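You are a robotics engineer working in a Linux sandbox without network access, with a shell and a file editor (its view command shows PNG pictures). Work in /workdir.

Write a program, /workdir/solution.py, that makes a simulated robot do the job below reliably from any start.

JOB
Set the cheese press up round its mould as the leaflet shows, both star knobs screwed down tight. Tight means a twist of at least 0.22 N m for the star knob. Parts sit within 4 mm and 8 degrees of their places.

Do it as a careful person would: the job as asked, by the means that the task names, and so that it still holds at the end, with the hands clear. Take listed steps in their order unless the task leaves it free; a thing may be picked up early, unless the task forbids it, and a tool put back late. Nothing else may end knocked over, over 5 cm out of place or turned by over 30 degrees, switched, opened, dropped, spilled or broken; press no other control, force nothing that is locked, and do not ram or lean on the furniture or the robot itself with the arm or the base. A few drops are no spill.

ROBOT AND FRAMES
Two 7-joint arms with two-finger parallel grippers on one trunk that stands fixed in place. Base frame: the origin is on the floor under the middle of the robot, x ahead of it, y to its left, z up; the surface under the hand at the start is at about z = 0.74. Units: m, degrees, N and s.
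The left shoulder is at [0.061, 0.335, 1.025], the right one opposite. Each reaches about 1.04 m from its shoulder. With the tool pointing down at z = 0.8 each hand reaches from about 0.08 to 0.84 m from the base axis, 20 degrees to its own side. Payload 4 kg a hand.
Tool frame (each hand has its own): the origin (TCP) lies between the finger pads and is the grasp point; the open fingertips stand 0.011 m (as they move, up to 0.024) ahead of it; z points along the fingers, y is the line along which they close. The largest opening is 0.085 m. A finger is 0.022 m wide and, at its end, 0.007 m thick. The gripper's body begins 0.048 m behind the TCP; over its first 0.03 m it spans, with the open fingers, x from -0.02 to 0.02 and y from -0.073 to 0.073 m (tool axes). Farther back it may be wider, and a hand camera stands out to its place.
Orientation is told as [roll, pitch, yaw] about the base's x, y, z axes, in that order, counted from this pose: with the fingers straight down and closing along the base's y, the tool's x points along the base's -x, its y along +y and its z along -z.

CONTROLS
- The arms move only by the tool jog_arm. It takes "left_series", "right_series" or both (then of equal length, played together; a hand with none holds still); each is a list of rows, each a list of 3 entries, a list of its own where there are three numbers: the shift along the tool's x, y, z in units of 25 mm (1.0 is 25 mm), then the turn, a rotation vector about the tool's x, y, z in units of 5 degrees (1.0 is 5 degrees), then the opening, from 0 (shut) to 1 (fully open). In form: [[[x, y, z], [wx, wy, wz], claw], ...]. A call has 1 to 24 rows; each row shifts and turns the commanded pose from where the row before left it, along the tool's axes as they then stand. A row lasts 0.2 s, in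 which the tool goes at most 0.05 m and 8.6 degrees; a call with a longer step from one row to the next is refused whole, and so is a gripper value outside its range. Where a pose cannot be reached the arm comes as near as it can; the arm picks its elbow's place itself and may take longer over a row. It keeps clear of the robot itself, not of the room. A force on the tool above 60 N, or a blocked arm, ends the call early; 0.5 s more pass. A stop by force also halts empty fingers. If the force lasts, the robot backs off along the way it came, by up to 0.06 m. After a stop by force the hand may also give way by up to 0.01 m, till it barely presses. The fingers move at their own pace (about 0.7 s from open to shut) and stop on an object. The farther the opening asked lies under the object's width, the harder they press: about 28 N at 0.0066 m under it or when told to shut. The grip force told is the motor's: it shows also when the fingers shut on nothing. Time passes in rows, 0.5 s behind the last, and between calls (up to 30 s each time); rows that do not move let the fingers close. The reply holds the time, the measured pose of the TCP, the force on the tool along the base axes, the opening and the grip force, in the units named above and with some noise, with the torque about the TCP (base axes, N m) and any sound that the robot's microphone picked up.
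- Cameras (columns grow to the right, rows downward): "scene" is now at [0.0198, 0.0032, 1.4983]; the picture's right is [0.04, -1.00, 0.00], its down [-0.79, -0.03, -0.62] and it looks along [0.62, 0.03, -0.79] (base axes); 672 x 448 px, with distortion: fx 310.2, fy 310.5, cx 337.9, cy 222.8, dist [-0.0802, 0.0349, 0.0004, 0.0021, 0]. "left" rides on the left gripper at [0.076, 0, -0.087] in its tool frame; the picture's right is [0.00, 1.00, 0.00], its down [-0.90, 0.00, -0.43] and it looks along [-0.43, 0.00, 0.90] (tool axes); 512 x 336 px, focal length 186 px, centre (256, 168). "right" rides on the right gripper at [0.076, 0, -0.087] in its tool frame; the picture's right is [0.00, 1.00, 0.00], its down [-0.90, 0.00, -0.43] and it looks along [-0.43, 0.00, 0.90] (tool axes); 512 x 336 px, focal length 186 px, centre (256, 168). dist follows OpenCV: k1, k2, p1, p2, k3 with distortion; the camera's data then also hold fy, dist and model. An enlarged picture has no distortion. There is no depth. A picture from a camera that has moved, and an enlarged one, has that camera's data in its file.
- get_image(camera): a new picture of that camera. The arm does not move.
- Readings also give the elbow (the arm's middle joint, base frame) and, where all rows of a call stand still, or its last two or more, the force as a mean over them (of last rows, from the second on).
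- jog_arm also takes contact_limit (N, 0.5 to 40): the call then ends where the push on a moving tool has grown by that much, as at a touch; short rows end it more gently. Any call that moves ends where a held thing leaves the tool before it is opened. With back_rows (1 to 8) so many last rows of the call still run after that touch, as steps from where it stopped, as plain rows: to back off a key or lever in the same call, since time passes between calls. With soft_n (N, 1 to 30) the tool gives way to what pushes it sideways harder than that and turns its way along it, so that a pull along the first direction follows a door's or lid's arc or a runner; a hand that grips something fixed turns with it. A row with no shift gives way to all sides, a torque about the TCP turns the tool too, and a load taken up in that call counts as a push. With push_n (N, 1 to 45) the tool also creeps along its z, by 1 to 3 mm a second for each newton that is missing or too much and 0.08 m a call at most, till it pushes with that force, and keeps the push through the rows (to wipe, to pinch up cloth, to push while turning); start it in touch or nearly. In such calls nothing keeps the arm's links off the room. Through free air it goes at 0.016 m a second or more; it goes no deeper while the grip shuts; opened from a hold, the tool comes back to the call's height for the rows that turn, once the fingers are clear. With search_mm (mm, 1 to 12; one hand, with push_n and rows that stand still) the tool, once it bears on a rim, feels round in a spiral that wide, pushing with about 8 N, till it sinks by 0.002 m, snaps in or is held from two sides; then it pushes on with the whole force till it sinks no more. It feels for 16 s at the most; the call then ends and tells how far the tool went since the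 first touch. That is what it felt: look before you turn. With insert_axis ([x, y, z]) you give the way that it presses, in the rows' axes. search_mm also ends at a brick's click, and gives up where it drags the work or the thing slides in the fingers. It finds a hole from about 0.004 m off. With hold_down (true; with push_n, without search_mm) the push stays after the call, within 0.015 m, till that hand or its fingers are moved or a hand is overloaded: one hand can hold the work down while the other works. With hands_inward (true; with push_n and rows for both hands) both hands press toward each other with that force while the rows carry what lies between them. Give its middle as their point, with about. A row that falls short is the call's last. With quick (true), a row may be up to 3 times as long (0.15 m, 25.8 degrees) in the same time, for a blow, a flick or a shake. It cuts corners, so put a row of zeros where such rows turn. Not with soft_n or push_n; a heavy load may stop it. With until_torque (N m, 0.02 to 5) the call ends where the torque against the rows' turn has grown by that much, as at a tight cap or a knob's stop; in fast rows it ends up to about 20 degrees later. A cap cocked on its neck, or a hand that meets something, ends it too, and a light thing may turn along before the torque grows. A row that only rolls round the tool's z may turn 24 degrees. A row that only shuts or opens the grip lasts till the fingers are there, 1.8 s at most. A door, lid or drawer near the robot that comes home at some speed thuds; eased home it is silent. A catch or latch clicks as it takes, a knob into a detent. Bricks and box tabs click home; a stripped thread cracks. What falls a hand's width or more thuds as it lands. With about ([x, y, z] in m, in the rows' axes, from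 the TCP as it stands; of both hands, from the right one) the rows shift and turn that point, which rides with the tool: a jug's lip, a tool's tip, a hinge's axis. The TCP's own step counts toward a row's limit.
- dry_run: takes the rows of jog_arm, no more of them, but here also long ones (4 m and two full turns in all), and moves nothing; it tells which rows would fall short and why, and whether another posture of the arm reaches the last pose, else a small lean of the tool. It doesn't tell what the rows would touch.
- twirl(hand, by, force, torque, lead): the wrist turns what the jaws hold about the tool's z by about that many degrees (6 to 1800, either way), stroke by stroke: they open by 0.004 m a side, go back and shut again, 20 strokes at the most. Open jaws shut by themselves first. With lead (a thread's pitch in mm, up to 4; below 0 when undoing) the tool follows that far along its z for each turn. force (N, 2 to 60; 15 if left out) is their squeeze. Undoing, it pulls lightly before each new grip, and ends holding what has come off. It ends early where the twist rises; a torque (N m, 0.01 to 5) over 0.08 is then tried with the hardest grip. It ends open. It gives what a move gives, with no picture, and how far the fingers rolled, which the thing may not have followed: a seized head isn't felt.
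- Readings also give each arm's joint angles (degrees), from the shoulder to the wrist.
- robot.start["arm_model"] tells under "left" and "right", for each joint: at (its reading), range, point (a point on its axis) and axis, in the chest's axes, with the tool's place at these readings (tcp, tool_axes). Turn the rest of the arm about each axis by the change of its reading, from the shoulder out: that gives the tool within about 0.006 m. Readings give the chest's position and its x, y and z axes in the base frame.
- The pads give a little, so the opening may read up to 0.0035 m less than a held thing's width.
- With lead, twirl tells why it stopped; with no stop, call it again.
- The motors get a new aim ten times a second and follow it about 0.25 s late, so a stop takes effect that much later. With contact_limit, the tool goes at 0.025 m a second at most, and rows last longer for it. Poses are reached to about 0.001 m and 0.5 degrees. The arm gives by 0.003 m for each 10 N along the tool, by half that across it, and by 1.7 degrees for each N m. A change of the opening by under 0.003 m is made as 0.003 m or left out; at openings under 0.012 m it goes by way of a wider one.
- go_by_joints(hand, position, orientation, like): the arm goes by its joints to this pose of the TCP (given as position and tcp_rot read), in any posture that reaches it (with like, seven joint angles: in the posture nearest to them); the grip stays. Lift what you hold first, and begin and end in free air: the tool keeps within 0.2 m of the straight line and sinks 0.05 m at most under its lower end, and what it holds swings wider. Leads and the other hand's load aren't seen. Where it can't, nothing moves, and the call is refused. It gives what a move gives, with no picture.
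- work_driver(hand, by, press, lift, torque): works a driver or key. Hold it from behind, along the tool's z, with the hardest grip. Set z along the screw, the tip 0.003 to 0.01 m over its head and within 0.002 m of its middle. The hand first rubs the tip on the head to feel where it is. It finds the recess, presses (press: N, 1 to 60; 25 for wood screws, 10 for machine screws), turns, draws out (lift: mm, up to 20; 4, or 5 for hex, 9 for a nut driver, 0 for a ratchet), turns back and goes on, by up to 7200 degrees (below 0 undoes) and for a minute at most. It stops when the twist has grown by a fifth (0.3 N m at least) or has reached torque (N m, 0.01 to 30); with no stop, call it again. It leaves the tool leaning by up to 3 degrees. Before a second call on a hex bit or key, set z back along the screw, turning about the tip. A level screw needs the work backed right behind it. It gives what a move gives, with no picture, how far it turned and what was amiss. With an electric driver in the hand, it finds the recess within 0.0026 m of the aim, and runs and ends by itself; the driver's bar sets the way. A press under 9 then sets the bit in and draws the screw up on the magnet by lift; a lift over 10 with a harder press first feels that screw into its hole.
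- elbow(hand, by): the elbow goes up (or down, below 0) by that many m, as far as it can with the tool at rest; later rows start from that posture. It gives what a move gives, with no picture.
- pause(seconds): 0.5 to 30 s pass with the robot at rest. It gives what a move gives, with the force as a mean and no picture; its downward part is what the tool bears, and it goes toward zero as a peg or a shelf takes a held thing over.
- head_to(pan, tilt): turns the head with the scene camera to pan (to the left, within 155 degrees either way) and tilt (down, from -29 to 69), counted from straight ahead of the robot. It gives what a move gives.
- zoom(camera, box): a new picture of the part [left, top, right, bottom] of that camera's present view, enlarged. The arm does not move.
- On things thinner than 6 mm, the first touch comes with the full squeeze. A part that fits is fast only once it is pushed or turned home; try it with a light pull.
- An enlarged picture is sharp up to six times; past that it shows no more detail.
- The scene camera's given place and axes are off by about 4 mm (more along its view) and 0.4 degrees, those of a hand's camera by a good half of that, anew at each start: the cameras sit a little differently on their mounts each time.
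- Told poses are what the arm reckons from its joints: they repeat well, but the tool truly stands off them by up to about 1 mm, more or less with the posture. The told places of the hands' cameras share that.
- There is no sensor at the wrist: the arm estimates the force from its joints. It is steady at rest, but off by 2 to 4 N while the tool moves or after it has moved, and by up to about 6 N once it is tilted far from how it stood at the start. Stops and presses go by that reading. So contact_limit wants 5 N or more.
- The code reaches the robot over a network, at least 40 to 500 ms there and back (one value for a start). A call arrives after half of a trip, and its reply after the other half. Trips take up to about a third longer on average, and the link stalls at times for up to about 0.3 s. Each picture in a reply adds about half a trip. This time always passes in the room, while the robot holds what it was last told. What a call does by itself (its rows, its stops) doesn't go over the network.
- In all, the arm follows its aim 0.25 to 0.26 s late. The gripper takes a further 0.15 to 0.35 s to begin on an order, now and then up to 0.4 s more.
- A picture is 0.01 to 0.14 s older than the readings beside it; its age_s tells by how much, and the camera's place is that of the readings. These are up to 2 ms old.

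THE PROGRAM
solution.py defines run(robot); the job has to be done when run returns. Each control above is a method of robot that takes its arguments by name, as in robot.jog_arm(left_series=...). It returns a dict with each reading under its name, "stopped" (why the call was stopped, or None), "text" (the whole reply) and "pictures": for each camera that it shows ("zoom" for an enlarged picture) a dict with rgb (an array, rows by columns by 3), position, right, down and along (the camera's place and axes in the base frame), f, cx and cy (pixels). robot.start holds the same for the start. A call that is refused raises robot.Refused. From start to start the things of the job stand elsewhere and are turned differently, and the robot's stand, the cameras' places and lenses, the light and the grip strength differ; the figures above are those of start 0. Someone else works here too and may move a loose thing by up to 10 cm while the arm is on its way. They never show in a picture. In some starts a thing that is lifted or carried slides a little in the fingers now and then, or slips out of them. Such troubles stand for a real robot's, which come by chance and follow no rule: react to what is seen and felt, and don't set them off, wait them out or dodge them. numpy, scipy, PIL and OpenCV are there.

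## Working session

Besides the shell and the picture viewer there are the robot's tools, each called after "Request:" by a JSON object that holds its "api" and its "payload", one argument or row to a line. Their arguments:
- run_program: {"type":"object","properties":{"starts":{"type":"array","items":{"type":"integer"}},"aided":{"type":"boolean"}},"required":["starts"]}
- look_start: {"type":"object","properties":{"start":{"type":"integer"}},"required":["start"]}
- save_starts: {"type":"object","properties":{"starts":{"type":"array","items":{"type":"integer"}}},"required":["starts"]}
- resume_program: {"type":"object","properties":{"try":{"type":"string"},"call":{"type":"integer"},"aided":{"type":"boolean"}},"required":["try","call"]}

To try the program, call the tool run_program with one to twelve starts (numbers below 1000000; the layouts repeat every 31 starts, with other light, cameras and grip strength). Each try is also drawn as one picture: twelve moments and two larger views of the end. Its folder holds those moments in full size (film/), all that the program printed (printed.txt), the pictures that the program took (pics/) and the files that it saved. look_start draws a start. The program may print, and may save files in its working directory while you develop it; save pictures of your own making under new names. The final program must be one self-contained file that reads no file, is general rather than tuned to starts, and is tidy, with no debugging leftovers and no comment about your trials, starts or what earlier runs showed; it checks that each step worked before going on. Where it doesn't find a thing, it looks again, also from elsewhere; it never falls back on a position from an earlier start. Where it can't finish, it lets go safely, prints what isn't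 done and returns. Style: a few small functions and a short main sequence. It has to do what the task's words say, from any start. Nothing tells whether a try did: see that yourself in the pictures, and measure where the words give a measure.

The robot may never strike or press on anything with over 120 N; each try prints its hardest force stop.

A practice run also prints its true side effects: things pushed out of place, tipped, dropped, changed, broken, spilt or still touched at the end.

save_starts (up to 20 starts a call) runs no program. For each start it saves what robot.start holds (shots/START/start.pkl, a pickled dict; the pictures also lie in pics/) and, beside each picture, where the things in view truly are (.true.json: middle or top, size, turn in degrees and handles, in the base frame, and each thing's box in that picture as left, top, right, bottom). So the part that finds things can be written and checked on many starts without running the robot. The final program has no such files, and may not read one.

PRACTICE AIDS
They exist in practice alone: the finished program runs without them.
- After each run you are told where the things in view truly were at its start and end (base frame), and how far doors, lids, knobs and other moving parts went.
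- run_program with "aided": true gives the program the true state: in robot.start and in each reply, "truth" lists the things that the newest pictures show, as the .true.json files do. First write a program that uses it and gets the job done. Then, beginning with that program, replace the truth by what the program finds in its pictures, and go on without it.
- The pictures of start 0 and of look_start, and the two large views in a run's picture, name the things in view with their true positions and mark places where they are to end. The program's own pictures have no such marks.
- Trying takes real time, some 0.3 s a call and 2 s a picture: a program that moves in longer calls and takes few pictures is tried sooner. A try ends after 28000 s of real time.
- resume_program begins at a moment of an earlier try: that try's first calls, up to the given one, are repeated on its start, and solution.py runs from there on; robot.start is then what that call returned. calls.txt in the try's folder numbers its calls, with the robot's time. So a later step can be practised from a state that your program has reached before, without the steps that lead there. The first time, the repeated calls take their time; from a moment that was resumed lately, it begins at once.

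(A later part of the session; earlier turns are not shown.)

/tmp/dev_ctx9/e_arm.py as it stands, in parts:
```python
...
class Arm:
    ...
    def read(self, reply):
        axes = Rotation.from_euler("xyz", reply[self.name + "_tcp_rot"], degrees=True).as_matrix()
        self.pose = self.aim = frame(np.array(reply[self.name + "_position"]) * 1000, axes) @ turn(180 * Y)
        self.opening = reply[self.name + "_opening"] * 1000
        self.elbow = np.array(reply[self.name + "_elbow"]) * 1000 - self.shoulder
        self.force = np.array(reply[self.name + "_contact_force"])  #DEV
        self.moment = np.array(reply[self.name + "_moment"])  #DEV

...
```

```bash
cd /workdir/dev; cat x8.py u.py lg.sh st.sh; cat y_aided.py | head -80; ls ../runs | tail -40
```

```text
# ---- practice only: forced drops and a loosening test
_follow, _set_up, DROPS = Arm.follow, set_up_press, []


def follow_dropping(self, poses, **o):
    if self.load and self.load.name in DROPS and len(poses) > 9 and not o:
        DROPS.remove(self.load.name)
        _follow(self, poses[:DEV["rng"].integers(3, int(len(poses) * .7))])
        note("TROUBLE forced drop", self.load.name, self.pose[:3, 3])
        w = self.width
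        self.grip(self.load.width + 10)
        self.grip(w)
    return _follow(self, poses, **o)


def loosen(bench):
    for step in bench.steps[-2:]:
        hand = Screwing(bench, step)
        arm, a0 = hand.arm, min(hand.arc, 30)
        arm.follow([hand.pose(a) for a in spaced(0, a0, 8)] + [hand.pose(a0)] * 2)
        m = [arm.moment[2]]
        arm.grip(0)
        m.append(arm.moment[2])
        g = hand.pose(a0)
        for a in np.arange(1.5, 28, 1.5):
            arm.follow([screwed(g, hand.knob.middle, -a)] * 3)
            m.append(arm.moment[2])
        arm.grip(opened(hand.knob))
        note("TIGHT loosen", (np.array(m) * 100).round().astype(int).tolist(), hand.look(-27))
        draw_off(arm)


def set_up_press(bench):
    DEV["rng"] = rng = np.random.default_rng(int(abs(bench.robot.start["pictures"]["scene"]["f"]) * 1000))
    DROPS.extend(rng.choice(["tray", "mould", "follower", "pusher block", "pale bar", "spring cup", "spring", "dark bar", "knob"], 2, replace=False).tolist())
    DROPS.extend(["pin"] * int(rng.random() < .65))
    note("TROUBLE planned drops", DROPS)
    Arm.follow = follow_dropping
    _set_up(bench)
    note("JOB DONE")
    loosen(bench)
"""offline header: exec(open('/workdir/dev/u.py').read())"""
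import glob,os,sys,json
sys.path.insert(0,'/workdir/dev')
from mont import mont
for _f in ['a_geom.py','b_view.py','c_fit.py','d_parts.py','e_arm.py','f_plan.py']+sorted(os.path.basename(x) for x in glob.glob('/workdir/dev/g_*.py'))+['h_job.py','z_dev.py','y_aided.py']:
    exec(compile(open('/workdir/dev/'+_f).read(),_f,'exec'))
def note(*a): print(*[fmt(x) for x in a])
def dev_shot(*a): pass
def load(run):
    p=sorted(glob.glob('/workdir/runs/'+run+'*'))[0]; out={}
    with open(p+'/views.pkl','rb') as f:
        while True:
            try: d=pickle.load(f)
            except EOFError: break
            out[d['n']]=d
    return out
def mk(d,pose=None):
    v=View(dict(d,rgb=cv2.imdecode(d['png'],1)),d['pose'] if pose is None else pose,[] if d['opening'] is None else [fingers(round(d['opening'])).placed(d['tool'])]); v.tool=d['tool']; return v
def draw(v,shape,pose,col=(0,255,0),k=2,im=None):
    if im is None: im=cv2.resize(v.rgb,None,fx=k,fy=k,interpolation=cv2.INTER_CUBIC)
    for u in v.outline(shape,pose)[1]: cv2.circle(im,tuple(np.round((u+.5)*k-.5).astype(int).tolist()),1,col,-1)
    return im
#!/bin/bash
# lg.sh run : the essentials of each log
for d in /workdir/runs/$1*; do echo "== $(basename $d): $(grep -c . $d/log.txt) lines; $(tail -1 $d/log.txt | cut -c1-80)"; grep -E "TROUBLE|FAILED|STOP|SOUND|OFF|TIGHT|felt|strokes" $d/log.txt | grep -v "torque grew" | sed -E 's/^\[([0-9]+) r[0-9]+ c[0-9]+\] +/\1 /; s/  +/ /g; s/jog_arm stopped in//; s/\((left|right) hand\)//; s/the force on the tool changed by as much as was asked; the comma?n?/contact/' | cut -c1-170; done
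#!/bin/bash
# st.sh run line : write dev/state.py with that saved state
f=$(ls -d /workdir/runs/$1*|head -1)/states.txt
echo "STATE = $(sed -n ${2}p $f)" > /workdir/dev/state.py
python3 -c "exec(open('/workdir/dev/state.py').read()); print('$f',STATE.get('tag'),'call',STATE.get('call'),'sim',STATE['sim'])"


NAMES = {"base": "cheese press base", "tray": "whey tray", "mould": "filled cheese mould", "follower": "blue follower disc", "pusher block": "pusher block",
         "pale bar": "pale pressure bar", "pin": "red gauge pin", "spring cup": "spring cup", "spring": "steel spring", "dark bar": "dark top bar",
         "knob": "star knob", "board": "grey parts board", "leaflet": "cheese press leaflet"}


def truth_survey(bench, truth):
    truth = sorted(truth, key=lambda t: -t["centre"][1])
    for part in bench.things:
        t = next((t for t in truth if t["name"] == NAMES[part.name]), None)
        if t is None and part.name == "leaflet":
            part.pose = bench.board.pose @ frame((0, -185, 0)) @ turn(20 * X); continue
        truth.remove(t)
        yaw = t["yaw"] + 180 if part.spin == 180 or part.name == "leaflet" else t["yaw"]
        c = np.array(t["centre"]) * 1000
        part.pose = frame((c[0], c[1], c[2] - t["size"][2] * 500)) @ turn(yaw * Z)
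        if part.name == "leaflet":
            part.pose = part.pose @ frame((0, 96, 0)) @ turn(20 * X)


def state(bench):
    return dict(poses=[None if t.pose is None else t.pose.tolist() for t in bench.things], seated=[bench.things.index(p) for p in bench.seated],
                arms=[dict(mount=a.mount.tolist(), width=a.width, off=a.lens_offset.tolist(), lens={k: float(a.lens[k]) for k in ("f", "cx", "cy")},
                           load=a.load and bench.things.index(a.load), hold=None if a.hold is None else a.hold.tolist()) for a in sorted(bench.arms, key=lambda a: a.name)],
                zs=[float(s.z) for s in bench.steps], working=bench.working and bench.working.name, sim=DEV["sim"], head_fix=bench.head_fix.tolist(),
                scene={k: float(bench.robot.start["pictures"]["scene"][k]) for k in ("f", "cx", "cy")})


class Counted:
    """Counts calls so that a saved state knows where to resume."""
    def __init__(self, robot, first=0):
        self.robot, self.start, self.Refused, self.n, self.last_move = robot, robot.start, robot.Refused, first, first
    def __getattr__(self, name):
        def call(**k):
            self.n += 1
            if name not in ("zoom", "get_image", "dry_run"): self.last_move = self.n
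            return getattr(self.robot, name)(**k)
        return call


def save_state(bench, tag):
    open("states.txt", "a").write(repr(dict(state(bench), tag=tag, call=bench.robot.last_move)) + "\n")


def resumed(robot, st):
    robot = Counted(robot, st.get("call", 0))
    pics = {n: dict(a["lens"], rgb=np.zeros((336, 512, 3), np.uint8), right=X, down=Y, along=Z, position=Z) for n, a in zip(("left", "right"), st["arms"])}
    pics["scene"] = dict(st.get("scene") or {}, rgb=np.zeros((448, 672, 3), np.uint8))
    robot.start = dict(robot.start, pictures=pics)
    bench = Bench(robot)
    for t, p in zip(bench.things, st["poses"]): t.pose = None if p is None else np.array(p)
    bench.seated = [bench.things[i] for i in st["seated"]]
    for arm, a in zip(bench.arms, st["arms"]):
        arm.mount, arm.width, arm.lens_offset = np.array(a["mount"]), a["width"], np.array(a["off"])
        arm.load = a["load"] and bench.things[a["load"]]; arm.hold = None if a["hold"] is None else np.array(a["hold"])
    bench.working = next((a for a in bench.arms if a.name == st["working"]), None)
    bench.head_fix = np.array(st["head_fix"])
    for s, z in zip(bench.steps, st.get("zs", [])): s.z = z
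    return bench


def aided_bench(robot):
    robot = Counted(robot)
    bench = Bench(robot)
    for arm in bench.arms: unfold(arm, 0)
    T = robot.get_image(camera="scene")["truth"]
    T = list(T) + [t for t in robot.start["truth"] if not any(u["name"] == t["name"] and np.allclose(u["centre"], t["centre"], atol=.005) for u in T)]
    truth_survey(bench, T)
    return bench
028_start103
028_start104
028_start93
028_start94
028_start95
028_start96
028_start97
028_start98
028_start99
029_start93
030_start104
030_start99
031_start124
031_start125
031_start126
031_start127
031_start128
031_start129
031_start130
031_start131
031_start132
031_start133
031_start134
031_start135
032_start155
032_start156
032_start157
032_start158
032_start159
032_start160
032_start161
032_start162
032_start163
032_start164
032_start165
032_start166
033_start128
033_start132
034_start128
035_start128
```

```bash
cd /workdir/runs; for s in 156 159 162; do echo "=== $s"; grep -n -A28 "forced drop" 032_start$s/log.txt | grep -v "elbow\|ends" | cut -c1-190 | head -42; done
```

```text
=== 156
46:[193 r494 c70] TROUBLE forced drop mould [602.3 -78.9 990.3]
47-[195 r496 c70]   SOUND ['heard: thud']
48-[197 r498 c70] TROUBLE the mould slipped out
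49-[208 r515 c73]   base 0.46 [ 0.29  0.46  0.    0.   -0.   -0.26] 24
50-[218 r522 c73]     resync [ 0.1   0.    1.6   0.17 -0.1   0.  ]
51-[219 r550 c79]   survey mould [(0.61, [659.0, -2.0, 775.0], 1)]
52-[219 r550 c80]   survey follower [(1.04, [605.0, -444.0, 761.0], 18)]
53-[219 r558 c84]   survey dark bar [(1.25, [420.0, 39.0, 763.0], 4)]
54-[219 r574 c89]   survey pale bar [(1.34, [478.0, -45.0, 764.0], 0)]
55-[219 r582 c91]   survey pusher block [(1.23, [706.0, 215.0, 764.0], 1)]
56-[219 r585 c91]   survey pin [(0.82, [538.0, -236.0, 782.0], 1)]
57-[219 r600 c96]   survey knob [(0.99, [511.0, 255.0, 759.0], 1)]
58-[219 r605 c100]   survey knob [(0.89, [459.0, -313.0, 759.0], 2)]
59-[219 r612 c102]   survey spring cup [(1.08, [602.0, 337.0, 763.0], 94)]
60-[219 r620 c104]   survey spring cup [(0.91, [402.0, -281.0, 754.0], 0)]
61-[219 r633 c107]   survey spring [(0.97, [674.0, -370.0, 761.0], 3)]
62-[219 r645 c110]   survey spring [(0.87, [460.0, 308.0, 761.0], 2)]
63-[256 r670 c111]     LAG right [ 0.39 -0.82 -3.73 -0.47  0.07 -0.06] [ 0.5 -0.1  0.5]
64-[257 r671 c111]     OFF right [-0.11 -0.92 -3.53 -0.43 -0.06  0.05] [ 18.2  32.9  -7.9  81.9   4.5  52.8 -52.2] []
67-[270 r699 c115] inspect mould 0.09 2 [645.26  11.27 772.43] 90.03 [10.55  7.42 -2.65]
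68-[270 r699 c115] TROUBLE the mould is not where it was expected
69-[286 r719 c118]   base 0.46 [-0.24  0.09  0.    0.   -0.    0.01] 24
70-[295 r761 c125]   survey mould [(0.58, [667.0, -184.0, 775.0], 1)]
71-[295 r764 c126]   survey follower [(1.04, [605.0, -444.0, 761.0], 18)]
72-[295 r780 c130]   survey dark bar [(1.25, [420.0, 39.0, 763.0], 4)]
73-[295 r809 c136]   survey pale bar [(1.34, [478.0, -45.0, 764.0], 0)]
74-[295 r818 c138]   survey pusher block [(1.23, [706.0, 215.0, 764.0], 1)]
=== 159
45:[182 r500 c72] TROUBLE forced drop mould [681.2  38.9 992.5]
46-[184 r502 c72]   SOUND ['heard: thud']
47-[187 r503 c72] TROUBLE the mould slipped out
49-[202 r527 c75]   base 0.54 [ 0.16 -1.1   0.    0.   -0.   -0.31] 24
50-[214 r536 c75]     resync [-1.1   0.6  -1.4   0.1   0.17 -0.4 ]
51-[215 r553 c79]   survey mould [(0.65, [749.0, 122.0, 784.0], 93)]
52-[215 r555 c80]   survey follower [(1.09, [504.0, -271.0, 764.0], 0)]
53-[215 r568 c85]   survey dark bar [(1.17, [521.0, 55.0, 763.0], 0)]
54-[215 r590 c90]   survey pale bar [(1.28, [575.0, 55.0, 764.0], 1)]
55-[215 r598 c92]   survey pusher block [(1.01, [799.0, 349.0, 765.0], 27)]
56-[215 r599 c93]   survey pin [(0.79, [637.0, -138.0, 782.0], 3)]
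57-[215 r603 c97]   survey knob [(0.91, [584.0, -314.0, 760.0], 2)]
58-[215 r616 c101]   survey knob [(0.88, [478.0, 298.0, 752.0], 14)]
59-[215 r625 c103]   survey spring cup [(1.04, [590.0, -124.0, 754.0], 0)]
60-[215 r634 c105]   survey spring cup [(0.71, [484.0, 251.0, 752.0], 33)]
61-[215 r646 c108]   survey spring [(0.97, [572.0, 276.0, 761.0], 1)]
62-[215 r652 c111]   survey spring [(0.94, [543.0, -203.0, 761.0], 3)]
65-[263 r708 c116] inspect mould 0.13 2 [728.76 123.12 768.07] 88.87 [  4.85  -3.43 -15.23]
66-[263 r708 c116] TROUBLE the mould is not where it was expected
68-[283 r750 c119]   base 0.50 [-1.19  0.64  0.   -0.   -0.   -0.05] 24
69-[294 r782 c126]   survey mould [(0.61, [721.0, -61.0, 775.0], 2)]
70-[294 r787 c127]   survey follower [(1.09, [504.0, -271.0, 764.0], 1)]
71-[294 r813 c131]   survey dark bar [(1.18, [521.0, 55.0, 763.0], 0)]
72-[294 r836 c137]   survey pale bar [(1.29, [574.0, 55.0, 764.0], 1)]
73-[294 r840 c139]   survey pusher block [(1.0, [799.0, 349.0, 765.0], 26)]
=== 162
29:[115 r369 c53] TROUBLE forced drop tray [626.   52.4 978.3]
30-[118 r372 c53] TROUBLE the tray slipped out
31-[130 r391 c56]   base 0.40 [-0.14  0.27  0.01 -0.    0.   -0.19] 24
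32-[140 r429 c62]   survey mould [(1.17, [620.0, -185.0, 776.0], 1)]
33-[140 r432 c62]   survey follower [(1.01, [482.0, -413.0, 760.0], 16)]
34-[140 r441 c64]   survey tray [(0.57, [654.0, -69.0, 760.0], 1)]
35-[140 r457 c68]   survey dark bar [(1.27, [402.0, -115.0, 755.0], 0)]
36-[140 r479 c74]   survey pale bar [(1.35, [481.0, -9.0, 765.0], 0)]
37-[140 r487 c76]   survey pusher block [(1.28, [657.0, 321.0, 766.0], 2)]
38-[140 r490 c76]   survey pin [(0.84, [540.0, -200.0, 782.0], 1)]
39-[140 r503 c81]   survey knob [(0.97, [581.0, 371.0, 760.0], 0)]
40-[140 r519 c85]   survey knob [(0.87, [421.0, -287.0, 759.0], 3)]
41-[140 r527 c87]   survey spring cup [(1.06, [417.0, 365.0, 753.0], 2)]
42-[140 r536 c89]   survey spring cup [(0.96, [538.0, -160.0, 754.0], 5)]
43-[140 r542 c91]   survey spring [(0.98, [590.0, -369.0, 762.0], 1)]
44-[140 r547 c94]   survey spring [(0.89, [524.0, 219.0, 761.0], 2)]
46-[184 r576 c95]     resync [ 1.07  0.15  1.73  0.19 -0.07  0.2 ]
48-[185 r590 c97] inspect tray 0.06 2 [658.91 -69.44 740.17] 2.44 [ 5.57 -0.41 -9.85]
49-[185 r591 c97] TROUBLE the tray is not where it was expected
50-[200 r604 c98]     resync [ 0.44  0.6  -1.47 -0.18  0.12 -0.26]
51-[202 r617 c101]   base 0.36 [ 0.01  0.19  0.   -0.   -0.01  0.21] 24
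52-[202 r624 c103]   base 0.36 [ 0.01  0.3   0.   -0.   -0.01  0.24] 8
53-[214 r652 c108]   survey mould [(1.17, [620.0, -185.0, 776.0], 1)]
54-[214 r653 c109]   survey follower [(1.01, [482.0, -413.0, 760.0], 16)]
55-[214 r655 c110]   survey tray [(0.55, [678.0, 44.0, 760.0], 2)]
56-[214 r665 c115]   survey dark bar [(1.27, [402.0, -115.0, 755.0], 0)]
57-[214 r676 c120]   survey pale bar [(1.35, [481.0, -9.0, 765.0], 0)]
```

```bash
cd /workdir/runs; grep -n -B12 -A14 "OFF" 032_start164/log.txt | grep -v "ends" | cut -c1-230 | head -90
```

```text
150-[699 r1537 c237] placed pale bar [0.06 0.9  0.81] 0.41
151-[730 r1558 c238]   elbow right 24.36 11.11 [ 0.3  0.3  0.1 -0.  -0.  -0. ]
153-[730 r1574 c242] inspect spring cup 0.68 2 [502.13 -88.62 750.86] 0.87 [ 0.08 -0.27  1.79]
154-[730 r1617 c254] plan spring cup 3.55 (right 22.00 22.00 96.26 64.20)
155-[750 r1631 c254] check spring cup 0.84 [ 0.03 -0.68 -0.55 -0.25  0.09  0.  ]
156-[756 r1637 c254] grip spring cup 27.20 [-2.6 -0.5  0.8] [-0.31  0.36 -0.08 -0.22  0.16  0.01]
157-[762 r1656 c256] held spring cup steady [(0.77, [-0.6, 0.0, -0.4, -0.1, -0.0, -0.0]), (0.63, [0.2, 0.0, -0.5, 0.0, -3.5, -0.1]), (0.78, [-0.8, 0.0, -0.1, -0.2, -0.5, -0.1])] 27.20
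158-[762 r1670 c259]   base 0.67 [-0.9  -1.05  0.    0.   -0.    0.05] 8
159-[770 r1675 c259] above [ 0.56 -0.27 -0.09  0.1   0.05 -0.33]
160-[777 r1688 c259] lowered [ 0.16 -0.17  0.01  0.06 -0.03  0.14] [-1.2 -1.1  0.7] [ 0.7 -1.6  0.2] [0.07 0.25 0.15]
161-[797 r1706 c259]     LAG left [ 3.71  6.49  2.75  0.2  -0.32  0.82] [0.2 8.6 7.2]
162:[798 r1712 c259]     OFF left [ 3.71  6.49  2.55  0.17 -0.52  0.93] [  7.3  36.1 -18.2  81.4  15.4  49.3  69.8] []
163-[800 r1717 c259]     LAG left [ 0.61 -4.71  3.05 -0.11 -0.37 -0.48] [1.7 3.2 7.7]
164:[802 r1722 c259]     OFF left [ 0.51 -4.71  3.05 -0.11 -0.37 -0.58] [  7.8  36.3 -18.9  81.2  15.3  49.4  70.3] []
165-[802 r1722 c259]     resync [ 0.51 -4.71  3.05 -0.11 -0.37 -0.58]
166-[803 r1726 c259]     LAG left [-0.79 -4.51  3.05 -0.37 -0.12 -0.39] [ 1.  -1.2 11.9]
167:[804 r1730 c259]     OFF left [-0.69 -4.51  3.05 -0.39 -0.21 -0.38] [  7.5  36.2 -19.   81.2  15.   49.4  70.4] []
168-[811 r1751 c259]     LAG left [-3.79 -1.71 -7.35  0.04  1.03 -0.14] [-1.6 -5.3  2. ]
169:[813 r1756 c259]     OFF left [-3.89 -1.81 -7.45  0.02  0.93 -0.13] [ 33.9  36.7  26.1  82.8 -21.8  50.9 -82.2] []
170-[813 r1756 c259] TROUBLE the left arm was stopped on its way
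171-[817 r1769 c260]     LAG left [ 1.45  5.18 -0.75  0.36  0.12  0.33] [0.9 0.  0.7]
172:[818 r1770 c260]     OFF left [ 1.35  5.68 -0.95  0.36  0.12  0.33] [ 33.9  35.1  27.1  80.  -20.3  55.4 -83.4] []
173-[822 r1773 c260]   elbow left 16.38 11.99 [ 0.5 -0.2 -0.2 -0.   0.   0. ]
174-[830 r1789 c263]   base 0.31 [-20.31  21.28  -0.     0.    -0.   -18.17] 24
175-[830 r1797 c265]   base 0.53 [-17.18  20.44   0.     0.     0.   -20.47] 8
176-[840 r1804 c265]   elbow left 17.69 12.13 [-0.1 -0.1  0.2  0.   0.   0. ]
178-[858 r1837 c270]   elbow left 26.14 11.07 [ 0.1   0.    0.6   0.04  0.14 -0.  ]
180-[858 r1873 c278] inspect spring cup 0.23 3 [649.47 144.26 855.61] 40.26 [ 6.62 13.5  -6.09]
181-[858 r1889 c282]   base 0.49 [-0.53 -0.51  0.01 -0.   -0.   -0.06] 8
182-[858 r1890 c282] TROUBLE the spring cup is not where it was expected
183-[884 r1907 c282]   elbow left 22.50 11.94 [-0.2 -0.1  0.2 -0.  -0.   0. ]
184-[889 r1927 c286]   base 0.57 [ 0.08  0.48  0.   -0.   -0.01  0.26] 24
185-[900 r1956 c291]   survey dark bar [(1.13, [426.0, -39.0, 752.0], 27)]
186-[900 r1957 c291]   survey pin [(0.84, [587.0, -143.0, 782.0], 1)]
--
426-[2354 r5087 c605] JOB DONE
427-[2354 r5087 c605] strokes 2.97 left 0.00 81.56 210
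428-[2357 r5094 c608]   knob 0.67 [ 1.74 -1.43  0.93] 0.63 drag 0.52 went 0.24 z 155.95
429-[2397 r5251 c611]   knob 0.69 [-0.36 -0.07  0.6 ] 0.62 drag -0.03 went -22.74 z 156.03
430-[2397 r5251 c611] TIGHT loosen [-12, -2, -12, -19, -19, -15, -16, -7, -21, -18, -14, -8, -5, -2, 2, 1, 2, 9, 5, 0] (-0.03 -22.74)
431-[2404 r5255 c611] strokes 2.99 left 0.00 103.44 270
432-[2407 r5258 c611]     resync [ 0.18 -0.27 -1.77  0.02 -0.1  -0.04]
433-[2408 r5263 c613]   knob 0.72 [-0.04  0.93  0.75] 0.65 drag -0.03 went -0.60 z 156.29
434-[2447 r5410 c616]   knob 0.73 [-0.01  0.01  0.69] 0.54 drag -0.09 went -29.56 z 156.40
435-[2447 r5410 c616] TIGHT loosen [-4, -12, -11, -11, -6, -6, -7, -10, -10, -7, -9, -8, -14, -6, -12, -8, -9, -8, -7, -15] (-0.09 -29.56)
436-[2453 r5413 c616] DONE
437-[2461 r5419 c616]     LAG left [-2.55 -1.57 -2.22 -0.44 -0.41  0.18] [-0.9  0.7  0.4]
438:[2463 r5420 c616]     OFF left [-2.25 -2.07 -2.52 -0.3  -0.39  0.28] [-20.8   4.4  13.5 103.6  -1.6  72.1  71.6] []
```

```bash
cd /workdir/runs/032_start164; awk '$1>=777 && $1<=818' joints.txt; grep -n "board\|placed" log.txt | head; ls v0[5-7]* | head -40; sed -n 6p states.txt | cut -c1-700
```

```text
777 right jog_arm [32, 54, -3, 54, -11, 54, 36] el [352, -153, 1270] at [644, 129, 888] tw 64 lean 22
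779 right jog_arm [32, 54, -3, 54, -11, 54, 36] el [352, -153, 1270] at [644, 129, 888] tw 64 lean 22
782 right jog_arm [32, 52, -3, 49, -10, 60, 34] el [344, -157, 1283] at [644, 128, 938] tw 64 lean 22
788 right jog_arm [-13, 6, 5, 106, -7, 68, 82] el [99, -345, 1444] at [393, -401, 1020] tw 61 lean 6
791 right jog_arm [-32, 8, 19, 98, -3, 75, 112] el [106, -366, 1442] at [299, -600, 1051] tw 60 lean 0
797 left jog_arm [7, 36, -18, 81, 15, 50, 70] el [306, 304, 1365] at [633, 144, 933] tw -99 lean 15
798 left jog_arm [7, 36, -18, 81, 15, 49, 70] el [305, 304, 1366] at [633, 144, 933] tw -99 lean 15
800 left jog_arm [8, 36, -19, 81, 15, 49, 70] el [306, 302, 1365] at [630, 133, 933] tw -100 lean 15
802 left jog_arm [8, 36, -19, 81, 15, 49, 70] el [306, 302, 1365] at [630, 133, 933] tw -101 lean 15
803 left jog_arm [8, 36, -19, 81, 15, 50, 70] el [306, 303, 1365] at [629, 133, 933] tw -100 lean 15
804 left jog_arm [8, 36, -19, 81, 15, 49, 70] el [306, 303, 1365] at [629, 133, 933] tw -100 lean 15
811 left jog_arm [34, 37, 26, 83, -22, 51, -82] el [274, 194, 1360] at [626, 136, 923] tw 80 lean 14
813 left jog_arm [34, 37, 26, 83, -22, 51, -82] el [274, 193, 1360] at [626, 136, 923] tw 80 lean 14
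815 left jog_arm [34, 37, 26, 83, -22, 51, -82] el [274, 194, 1360] at [625, 135, 922] tw 80 lean 14
817 left jog_arm [34, 35, 27, 80, -20, 55, -84] el [266, 198, 1367] at [627, 141, 952] tw 80 lean 14
818 left jog_arm [34, 35, 27, 80, -20, 55, -83] el [266, 199, 1367] at [627, 141, 952] tw 80 lean 14
7:[40 r58 c10] board 0.43 [584.49  47.92 740.  ] 91.26 [762.45  44.1  740.  ] [652.32  52.49 750.  ]
33:[126 r400 c65] placed tray [1.19 0.28 1.78] 0.84
49:[209 r537 c81] placed mould [-1.35  0.38  0.83] 0.63
86:[376 r886 c136] placed follower [ 0.16 -0.41  0.11] 0.58
135:[620 r1383 c211] placed pusher block [0.3  0.97 1.15] 0.37
150:[699 r1537 c237] placed pale bar [0.06 0.9  0.81] 0.41
207:[1009 r2243 c341] placed spring cup [-0.63  1.58  1.46] 0.50
223:[1096 r2415 c366] placed spring cup [-0.59  0.29  1.36] 0.74
239:[1180 r2562 c387] placed spring [-0.13  1.25 -4.26] 5.31
256:[1273 r2702 c409] placed spring [-0.61  1.29  1.45] 0.65
v050_see_pusher_block.jpg
v051_see_pusher_block.jpg
v052_check_pusher_block.jpg
v053_held_pusher_block.jpg
v054_base.jpg
v055_host_follower.jpg
v056_see_pusher_block.jpg
v057_see_pusher_block.jpg
v058_base.jpg
v059_base.jpg
v060_see_pale_bar.jpg
v061_see_pale_bar.jpg
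v062_check_pale_bar.jpg
v063_held_pale_bar.jpg
v064_held_pale_bar.jpg
v065_base.jpg
v066_base.jpg
v067_see_pale_bar.jpg
v068_see_pale_bar.jpg
v069_base.jpg
v070_base.jpg
v071_see_spring_cup.jpg
v072_see_spring_cup.jpg
v073_check_spring_cup.jpg
v074_held_spring_cup.jpg
v075_base.jpg
v076_base.jpg
v077_base.jpg
v078_base.jpg
v079_see_spring_cup.jpg
{'poses': [[[-0.02202830354678792, -0.9997573474813028, 0.0, 584.4915627464661], [0.9997573474813028, -0.02202830354678792, 0.0, 47.91582861597426], [0.0, 0.0, 1.0, 740.0], [0.0, 0.0, 0.0, 1.0]], [[-0.022028303546787916, -0.9394646020046735, 0.34193715127644553, 762.4454587679137], [0.9997573474813027, -0.02069983429134866, 0.00753412353629374, 44.10120628986397], [0.0, 0.34202014332566866, 0.9396926207859083, 740.0], [0.0, 0.0, 0.0, 1.0]], [[-0.07324716445857898, -0.9973138186643048, 0.0, 652.6583711198776], [0.997313818664305, -0.073247164458579, 0.0, 51.160271719001756], [0.0, 0.0, 1.0, 750.0], [0.0, 0.0, 0.0, 1.0]], [[-0.9806179865749062, -0.19592948834630117, -1.4608398523287015e-06, 65
```

```bash
cd /workdir/runs; for d in 0[0-3]*; do case $d in 032*) continue;; esac; [ -f $d/log.txt ] && grep -H "left the tool\|slipped out" $d/log.txt | cut -c1-220; done; echo
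```

```text
011_start10/log.txt:[621 r1177 c47]   STOP right jog_arm stopped in row 5 (right hand): the held thing left the tool; the commanded pose is now the meas [ 639.6 -477.2  823.9] [ 1.4 -0.2 -0.8]
024_start41/log.txt:[1437 r2494 c4]   STOP left jog_arm stopped in row 6 (left hand): the held thing left the tool; the commanded pose is now the measu [584.4 -36.4 918.5] [2.8 1.4 1. ]
024_start41/log.txt:[1441 r2525 c4]   STOP left jog_arm stopped in row 3 (left hand): the held thing left the tool; the commanded pose is now the measu [581.8 -25.9 934.6] [-1.4  2.2  1.6]
024_start41/log.txt:[1457 r2597 c4]   STOP left jog_arm stopped in row 6 (left hand): the held thing left the tool; the commanded pose is now the measu [585.9 -29.5 933.1] [-3.2  1.2 -2.6]
026_start31/log.txt:[302 r432 c84]   STOP left jog_arm stopped in row 12 (left hand): the held thing left the tool; the commanded pose is now the meas [746.1 240.8 988.7] [-1.  -0.3  0.1]
026_start31/log.txt:[302 r432 c84] TROUBLE the pusher block slipped out
026_start33/log.txt:[465 r693 c118]   STOP left jog_arm stopped in row 7 (left hand): the held thing left the tool; the commanded pose is now the measu [593.2 123.2 914.8] [-1.  -0.4 -1.1]
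026_start33/log.txt:[465 r693 c118] TROUBLE the spring slipped out
026_start42/log.txt:[161 r260 c57]   STOP right jog_arm stopped in row 20 (right hand): the held thing left the tool; the commanded pose is now the mea [780.  -49.4 968.4] [1.3 0.2 0.9]
026_start42/log.txt:[161 r260 c57] TROUBLE the mould slipped out
028_start96/log.txt:[864 r1490 c267]   STOP right jog_arm stopped in row 11 (right hand): the held thing left the tool; the commanded pose is now the mea [ 540.7 -200.3  907.6] [ 0.9 -1.1 -0.8]
028_start96/log.txt:[864 r1490 c267] TROUBLE the knob slipped out
028_start96/log.txt:[1161 r1914 c340]   STOP right jog_arm stopped in row 12 (right hand): the held thing left the tool; the commanded pose is now the mea [ 552.5 -154.1  901.3] [-0.8 -0.4 -0.1]
028_start96/log.txt:[1161 r1914 c340] TROUBLE the knob slipped out
028_start96/log.txt:[1375 r2177 c398]   STOP right jog_arm stopped in row 12 (right hand): the held thing left the tool; the commanded pose is now the mea [ 556.5 -146.   874. ] [-1.9 -2.7  0.4]
028_start96/log.txt:[1375 r2177 c398] TROUBLE the knob slipped out
031_start129/log.txt:[240 r592 c91]   STOP right jog_arm stopped in row 11 (right hand): the held thing left the tool; the commanded pose is now the mea [ 711.2 -204.8  988.6] [0.1 0.6 0.2]
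031_start129/log.txt:[240 r592 c91] TROUBLE the follower slipped out
031_start129/log.txt:[1117 r2310 c360]   STOP right jog_arm stopped in row 12 (right hand): the held thing left the tool; the commanded pose is now the mea [ 700.1 -176.7  917. ] [ 2.   0.4 -0.9]
031_start129/log.txt:[1117 r2310 c360] TROUBLE the knob slipped out
031_start130/log.txt:[779 r1497 c235]   STOP left jog_arm stopped in row 6 (left hand): the held thing left the tool; the commanded pose is now the measu [588.1 121.8 878.3] [-2.9  2.7  1.4]
031_start130/log.txt:[779 r1497 c235] TROUBLE the spring slipped out
031_start131/log.txt:[985 r2089 c318]   STOP left jog_arm stopped in row 13 (left hand): the held thing left the tool; the commanded pose is now the meas [587.2 158.4 945.5] [-0.5  0.4 -2.8]
031_start131/log.txt:[985 r2089 c318] TROUBLE the knob slipped out
031_start132/log.txt:[808 r1626 c271]   STOP right jog_arm stopped in row 7 (right hand): the held thing left the tool; the commanded pose is now the meas [ 714.8 -257.6  875.7] [-0.2 -0.6  1. ]
031_start132/log.txt:[808 r1626 c271] TROUBLE the spring slipped out
```

```bash
cd /workdir/runs; python3 - <<'E'
import glob,re
for d in sorted(glob.glob('032*')+glob.glob('031*')+glob.glob('028_start96')+glob.glob('026*')):
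    L=open(d+'/log.txt').read().split('\n')
    for i,l in enumerate(L):
        m=re.search(r'forced drop (.*?) \[(.*)\]',l)
        pos=None
        if m: name=m.group(1); pos=[float(x) for x in m.group(2).split()]
        elif 'left the tool' in l and 'slipped' in L[i+1] and 'forced' not in L[i-1]+L[i-2]:
            name=re.search(r'the (.*) slipped',L[i+1]).group(1); pos=[float(x) for x in re.findall(r'\[([-\d\. ]+)\]',l)[0].split()]
        if pos is None: continue
        pl=[k for k in L[:i] if 'plan '+name in k][-1].split('] ')[1]
        res=None
        for k in L[i:]:
            m=re.search(r'inspect '+name+r' ([\d\.]+) (\d) \[(.*?)\] ([\d\.]+)',k)
            if m and float(m.group(1))>.3: res=([round(float(x)) for x in m.group(3).split()],m.group(4),m.group(1)); break
        print(d[:3],d[-3:],name,[round(p) for p in pos],'->',res,pl[5+len(name):])
E
```

```text
026 t31 pusher block [746, 241, 989] -> ([709, 242, 771], '89.98', '0.59')  1.11 (left 12.00 12.00 -0.02 -104.95)
026 t33 spring [593, 123, 915] -> ([592, 169, 752], '0.63', '0.52')  1.19 (left 0.00 0.00 82.58 73.10)
026 t42 mould [780, -49, 968] -> ([831, -52, 750], '0.32', '0.64')  6.41 (right 33.00 33.00 -125.09 180.34)
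028 t96 knob [541, -200, 908] -> ([536, -235, 752], '0.20', '0.59')  0.32 (right 0.00 0.00 -35.00 92.07)
028 t96 knob [552, -154, 901] -> ([551, -170, 751], '0.17', '0.67')  0.32 (right 0.00 0.00 -29.28 136.89)
028 t96 knob [556, -146, 874] -> None  0.32 (right 0.00 0.00 -5.72 136.82)
031 129 follower [711, -205, 989] -> ([712, -239, 750], '0.89', '0.43')  1.78 (right 22.00 22.00 -79.80 30.31)
031 129 knob [700, -177, 917] -> ([696, -150, 770], '179.50', '0.39')  2.03 (right 9.80 22.00 -83.47 12.78)
031 130 spring [588, 122, 878] -> ([580, 143, 751], '1.68', '0.50')  1.74 (left 12.00 12.00 -101.29 -32.31)
031 131 knob [587, 158, 946] -> ([586, 186, 751], '0.13', '0.63')  0.32 (left 0.00 0.00 -40.40 -133.60)
031 132 spring [715, -258, 876] -> ([805, -287, 753], '90.96', '0.36')  1.41 (right 0.00 0.00 -62.14 122.03)
032 155 tray [520, 394, 914] -> ([472, 384, 750], '12.14', '0.48')  3.32 (left 24.92 24.92 -71.93 57.98)
032 155 spring [615, 174, 916] -> ([628, 177, 761], '91.18', '0.32')  1.25 (left 0.00 0.00 -83.66 74.71)
032 156 mould [602, -79, 990] -> None  0.00 (right 0.00 0.00 -94.51 -39.57)
032 157 spring cup [437, -150, 878] -> ([439, -154, 751], '0.47', '0.68')  3.34 (right 22.00 22.00 108.80 -91.90)
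032 157 pin [590, -146, 1013] -> ([589, -147, 752], '0.32', '0.59')  0.00 (right 0.00 0.00 -96.23 87.19)
032 157 dark bar [486, 18, 917] -> ([447, 6, 750], '0.36', '0.70')  2.13 (left 17.48 12.00 -90.38 87.62)
032 158 tray [430, 335, 957] -> ([405, 293, 751], '0.98', '0.56')  1.81 (left 22.00 22.00 -29.01 -44.50)
032 158 follower [562, -33, 987] -> None  0.72 (right 0.00 0.00 90.99 -29.24)
032 159 mould [681, 39, 992] -> None  1.99 (right 12.00 12.00 -40.56 44.88)
032 160 follower [707, -15, 988] -> None  1.78 (right 22.00 22.00 -70.03 29.96)
032 161 follower [550, -353, 988] -> ([547, -351, 750], '1.09', '0.41')  1.11 (right 12.00 12.00 -99.85 11.89)
032 161 pin [596, -233, 895] -> ([596, -235, 752], '0.21', '0.59')  0.80 (right 12.00 12.00 -84.89 14.43)
032 161 knob [607, 100, 947] -> ([662, 120, 770], '178.60', '0.34')  0.94 (left 12.00 12.00 -113.45 89.42)
032 162 tray [626, 52, 978] -> ([593, 16, 745], '11.85', '0.32')  2.16 (left 22.00 22.00 -10.22 -45.14)
032 163 tray [580, 420, 936] -> ([580, 374, 750], '0.62', '0.61')  3.54 (left 24.92 24.92 -1.53 -55.98)
032 163 follower [579, -305, 986] -> ([580, -306, 750], '1.05', '0.47')  1.08 (right 0.00 0.00 -98.87 1.81)
032 164 follower [541, -320, 878] -> ([540, -324, 751], '0.79', '0.42')  1.16 (right 12.00 12.00 -83.74 34.10)
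032 164 pusher block [781, 379, 894] -> ([787, 381, 761], '89.92', '0.55')  1.07 (left 12.00 12.00 -28.73 -40.93)
032 165 pale bar [517, -112, 888] -> ([714, -130, 740], '25.74', '0.37')  1.55 (right 0.00 0.00 89.88 90.18)
032 166 mould [771, -21, 969] -> ([797, -219, 785], '89.76', '0.63')  6.76 (right 33.00 33.00 -125.29 179.86)
032 166 mould [811, -219, 867] -> ([859, -243, 785], '90.09', '0.52')  9.82 (right 22.24 26.42 -7.86 -92.93)
032 166 mould [801, -178, 994] -> ([729, -344, 750], '17.17', '0.57')  10.94 (right 52.15 45.00 5.56 179.65)
032 166 pusher block [838, 326, 989] -> ([1025, 536, 761], '90.32', '0.55')  3.65 (left 33.00 33.00 29.72 15.02)
032 166 spring [684, 238, 907] -> ([664, 235, 763], '90.52', '0.37')  1.72 (left 12.00 12.00 88.33 -27.05)
032 166 pin [688, -98, 941] -> ([691, -101, 751], '0.26', '0.52')  3.01 (left 22.00 22.00 -55.29 -59.25)
```

```bash
cd /workdir/runs; python3 - <<'E'
import glob,re
for d in sorted(glob.glob('032*')+glob.glob('031*')+glob.glob('030*')+glob.glob('029*')):
    L=open(d+'/log.txt').read().split('\n')
    for i,l in enumerate(L):
        m=re.search(r'inspect (.*?) ([\d\.]+) (\d) \[(.*?)\] ([\d\.]+)',l)
        if m and .2<float(m.group(2))<.385:
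            e=[k for k in L[i-3:i] if 'ends' in k]
            print(d[:3],d[-3:],m.group(1),m.group(2),m.group(3),[round(float(x)) for x in m.group(4).split()],m.group(5),e[-1].split('ends')[1] if e else '')
E
```

```text
031 130 follower 0.38 4 [513, -447, 751] 0.50  [(1, 0.38, 220)]
031 132 spring 0.36 4 [805, -287, 753] 90.96  [(91, 0.36, 58)]
031 135 follower 0.34 4 [601, -219, 751] 0.27  [(0, 0.34, 157)]
032 155 spring 0.32 4 [628, 177, 761] 91.18  [(91, 0.32, 38)]
032 155 spring 0.26 4 [656, 183, 762] 89.71  [(90, 0.26, 1)]
032 155 spring 0.35 4 [577, 139, 741] 19.30  [(19, 0.35, 11)]
032 155 spring 0.31 4 [628, 177, 761] 90.75  [(91, 0.31, 33)]
032 155 spring 0.22 3 [590, -199, 740] 2.25  [(2, 0.22, -6)]
032 161 knob 0.34 3 [662, 120, 770] 178.60  [(2, 0.29, 35), (179, 0.34, 52)]
032 162 tray 0.32 4 [593, 16, 745] 11.85  [(12, 0.32, 19)]
032 164 spring cup 0.23 3 [649, 144, 856] 40.26  [(40, 0.23, -9), (146, 0.24, -13)]
032 164 spring cup 0.32 4 [604, 432, 760] 36.54  [(37, 0.32, 41), (143, 0.29, 9)]
032 165 follower 0.38 4 [652, -336, 751] 0.83  [(1, 0.38, 210)]
032 165 pale bar 0.37 2 [714, -130, 740] 25.74  [(26, 0.37, 44)]
032 165 pale bar 0.28 2 [709, -131, 749] 13.27  [(13, 0.28, 15)]
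032 165 pale bar 0.24 3 [530, -103, 735] 27.73  [(28, 0.24, -1)]
032 165 pale bar 0.31 2 [707, 66, 752] 0.58  [(1, 0.31, 29)]
032 165 pale bar 0.26 4 [337, -476, 735] 20.18  [(20, 0.26, 14)]
032 166 spring 0.37 3 [664, 235, 763] 90.52  [(91, 0.37, 50)]
```

```bash
cd /workdir/dev; cat x9.py; cat kl.sh; grep -E "TIGHT|loop" ../runs/035*/log.txt | cut -c1-260 | head -40
```

```text
# ---- practice only: how tight is tight
def brief(reply):
    return [l[:160] for l in reply["text"].split("\n") if ": [" not in l and not l.startswith(("left_", "right_", "time_s", "head", "chest"))]


def flat_angle(hand):
    """A hand angle of 15 or more at which the last grip was flat."""
    return hand.angle if hand.angle > 12 else hand.angle + 36


def loops(hand, tag, seq, count):
    arm, a0 = hand.arm, flat_angle(hand)
    arm.follow([hand.pose(a) for a in spaced(hand.angle, a0, 8)] + [hand.pose(a0)] * 2)
    arm.grip(0)
    g = hand.pose(a0)
    M, D = [], []
    for _ in range(count):
        m, d = [], []
        for a in seq:
            goal = screwed(g, hand.knob.middle, a)
            arm.play([goal] * 2)
            m.append(arm.moment[2]); d.append(difference(arm.pose, goal)[5])
            arm.aim = goal
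        M.append(m); D.append(d)
    ints = lambda v: " ".join(str(int(round(x * 100))) for x in v)
    note("LOOP", tag, "opening", arm.opening)
    note("LOOP m1", ints(M[0]))
    if count > 1: note("LOOP m ", ints(np.mean(M, 0)))
    note("LOOP d ", ints(np.mean(D, 0)))
    arm.grip(opened(hand.knob))
    hand.angle = a0 + seq[-1]
    note("LOOP look", hand.look(seq[-1]), hand.step.z)


def twirled(hand, **o):
    arm = hand.arm
    a0 = min(40, hand.arc)
    arm.width = opened(hand.knob)
    arm.follow([hand.pose(a) for a in spaced(hand.angle, a0, 8)] + [hand.pose(a0)] * 2)
    reply = arm.call("twirl", hand=arm.name, **o)
    note("TWIRL", o, brief(reply), difference(arm.pose, hand.pose(a0)))
    arm.grip(opened(hand.knob))
    arm.move(hand.pose(a0), step=3)
    hand.angle = a0
    note("TWIRL look", hand.look(0), hand.step.z)


BOTH = [*np.arange(0, 3.1, .75), *np.arange(2.25, -4.6, -.75), *np.arange(-3.75, 2.3, .75)]


def go_to(hand, z, step=8):
    while (left := (hand.step.z - z) / PITCH * 360) > 4:
        turned, dragged, went, stopped = hand.stroke(left, step)
        if stopped or turned - went > 10:
            return


def back_off(hand, by):
    arm = hand.arm
    while by > 5:
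        a = min(by, hand.arc)
        arm.follow([hand.pose(x) for x in spaced(hand.angle, a, 8)] + [hand.pose(a)])
        arm.grip(0)
        arm.follow([screwed(hand.pose(a), hand.knob.middle, -x) for x in spaced(0, a, 8)[1:]])
        arm.grip(opened(hand.knob))
        hand.angle = 0
        hand.look(-a)
        by -= a


def home(hand, tag):
    go_to(hand, 155, 4)
    for _ in range(2):
        hand.stroke(8, 2)
    note("TIGHT", tag, hand.step.z, hand.arm.name)
    loops(hand, tag, BOTH, 2)


def run(robot):
    bench = resumed(robot, STATE)
    first, second = bench.steps[-2:]
    hand = Screwing(bench, first)
    go_to(hand, 156.25)
    draw_off(hand.arm)
    hand = Screwing(bench, second)
    go_to(hand, 156.6)
    home(hand, "second")
    draw_off(hand.arm)
    hand = Screwing(bench, first)
    home(hand, "first")
    back_off(hand, 500)
    note("TIGHT backed", first.z)
    home(hand, "first again")
    draw_off(hand.arm)
    hand = Screwing(bench, second)
    loops(hand, "second later", BOTH[9:], 1)
    home(hand, "second again")
    draw_off(hand.arm)
#!/bin/bash
# kl.sh RUNDIR : condensed knob log
grep -E "turned|  base|  knob|TIGHT|TROUBLE|strokes" /workdir/runs/$1/log.txt | awk '/strokes/{f=1} f' | python3 -c "
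import sys,re
out=[];cur=''
for l in sys.stdin:
    l=l.strip(); t=l.split()[0][1:]; r=l.split('] ',1)[1].strip()
    n=re.findall(r'-?\d+\.?\d*',r)
    if r.startswith('turned'): cur=f't{t} turn {float(n[0]):.0f}'+('S' if 'True' in r else '')+f' d({float(n[1]):.0f},{float(n[2]):.0f}) M{n[7]} o{n[8]}'
    elif r.startswith('base'): cur+=f' |b {n[0]} ({float(n[1]):.0f},{float(n[2]):.0f}) {float(n[6]):.1f}'
    elif r.startswith('knob'): out.append(cur+f' |went {float(n[1]):.0f} z{n[-1]} e{float(n[-2]):.1f}'); cur=''
    else: out.append(r[:60]); cur=''
keep=[i for i,o in enumerate(out) if 'TIGHT' in o or 'TROUBLE' in o or 'strokes' in o or 'S d' in o]
show=sorted({j for i in keep for j in range(max(i-${2:-2},0),i+1)})
for j in show: print(out[j])
"
[1723 r2597 c75] TIGHT second 156.50 right
[1888 r3068 c90] TIGHT first 155.44 left
[2021 r3538 c101] TIGHT backed 157.19
[2136 r3907 c112] TIGHT first again 155.08 left
[2333 r4601 c127] TIGHT second again 155.46 right
```

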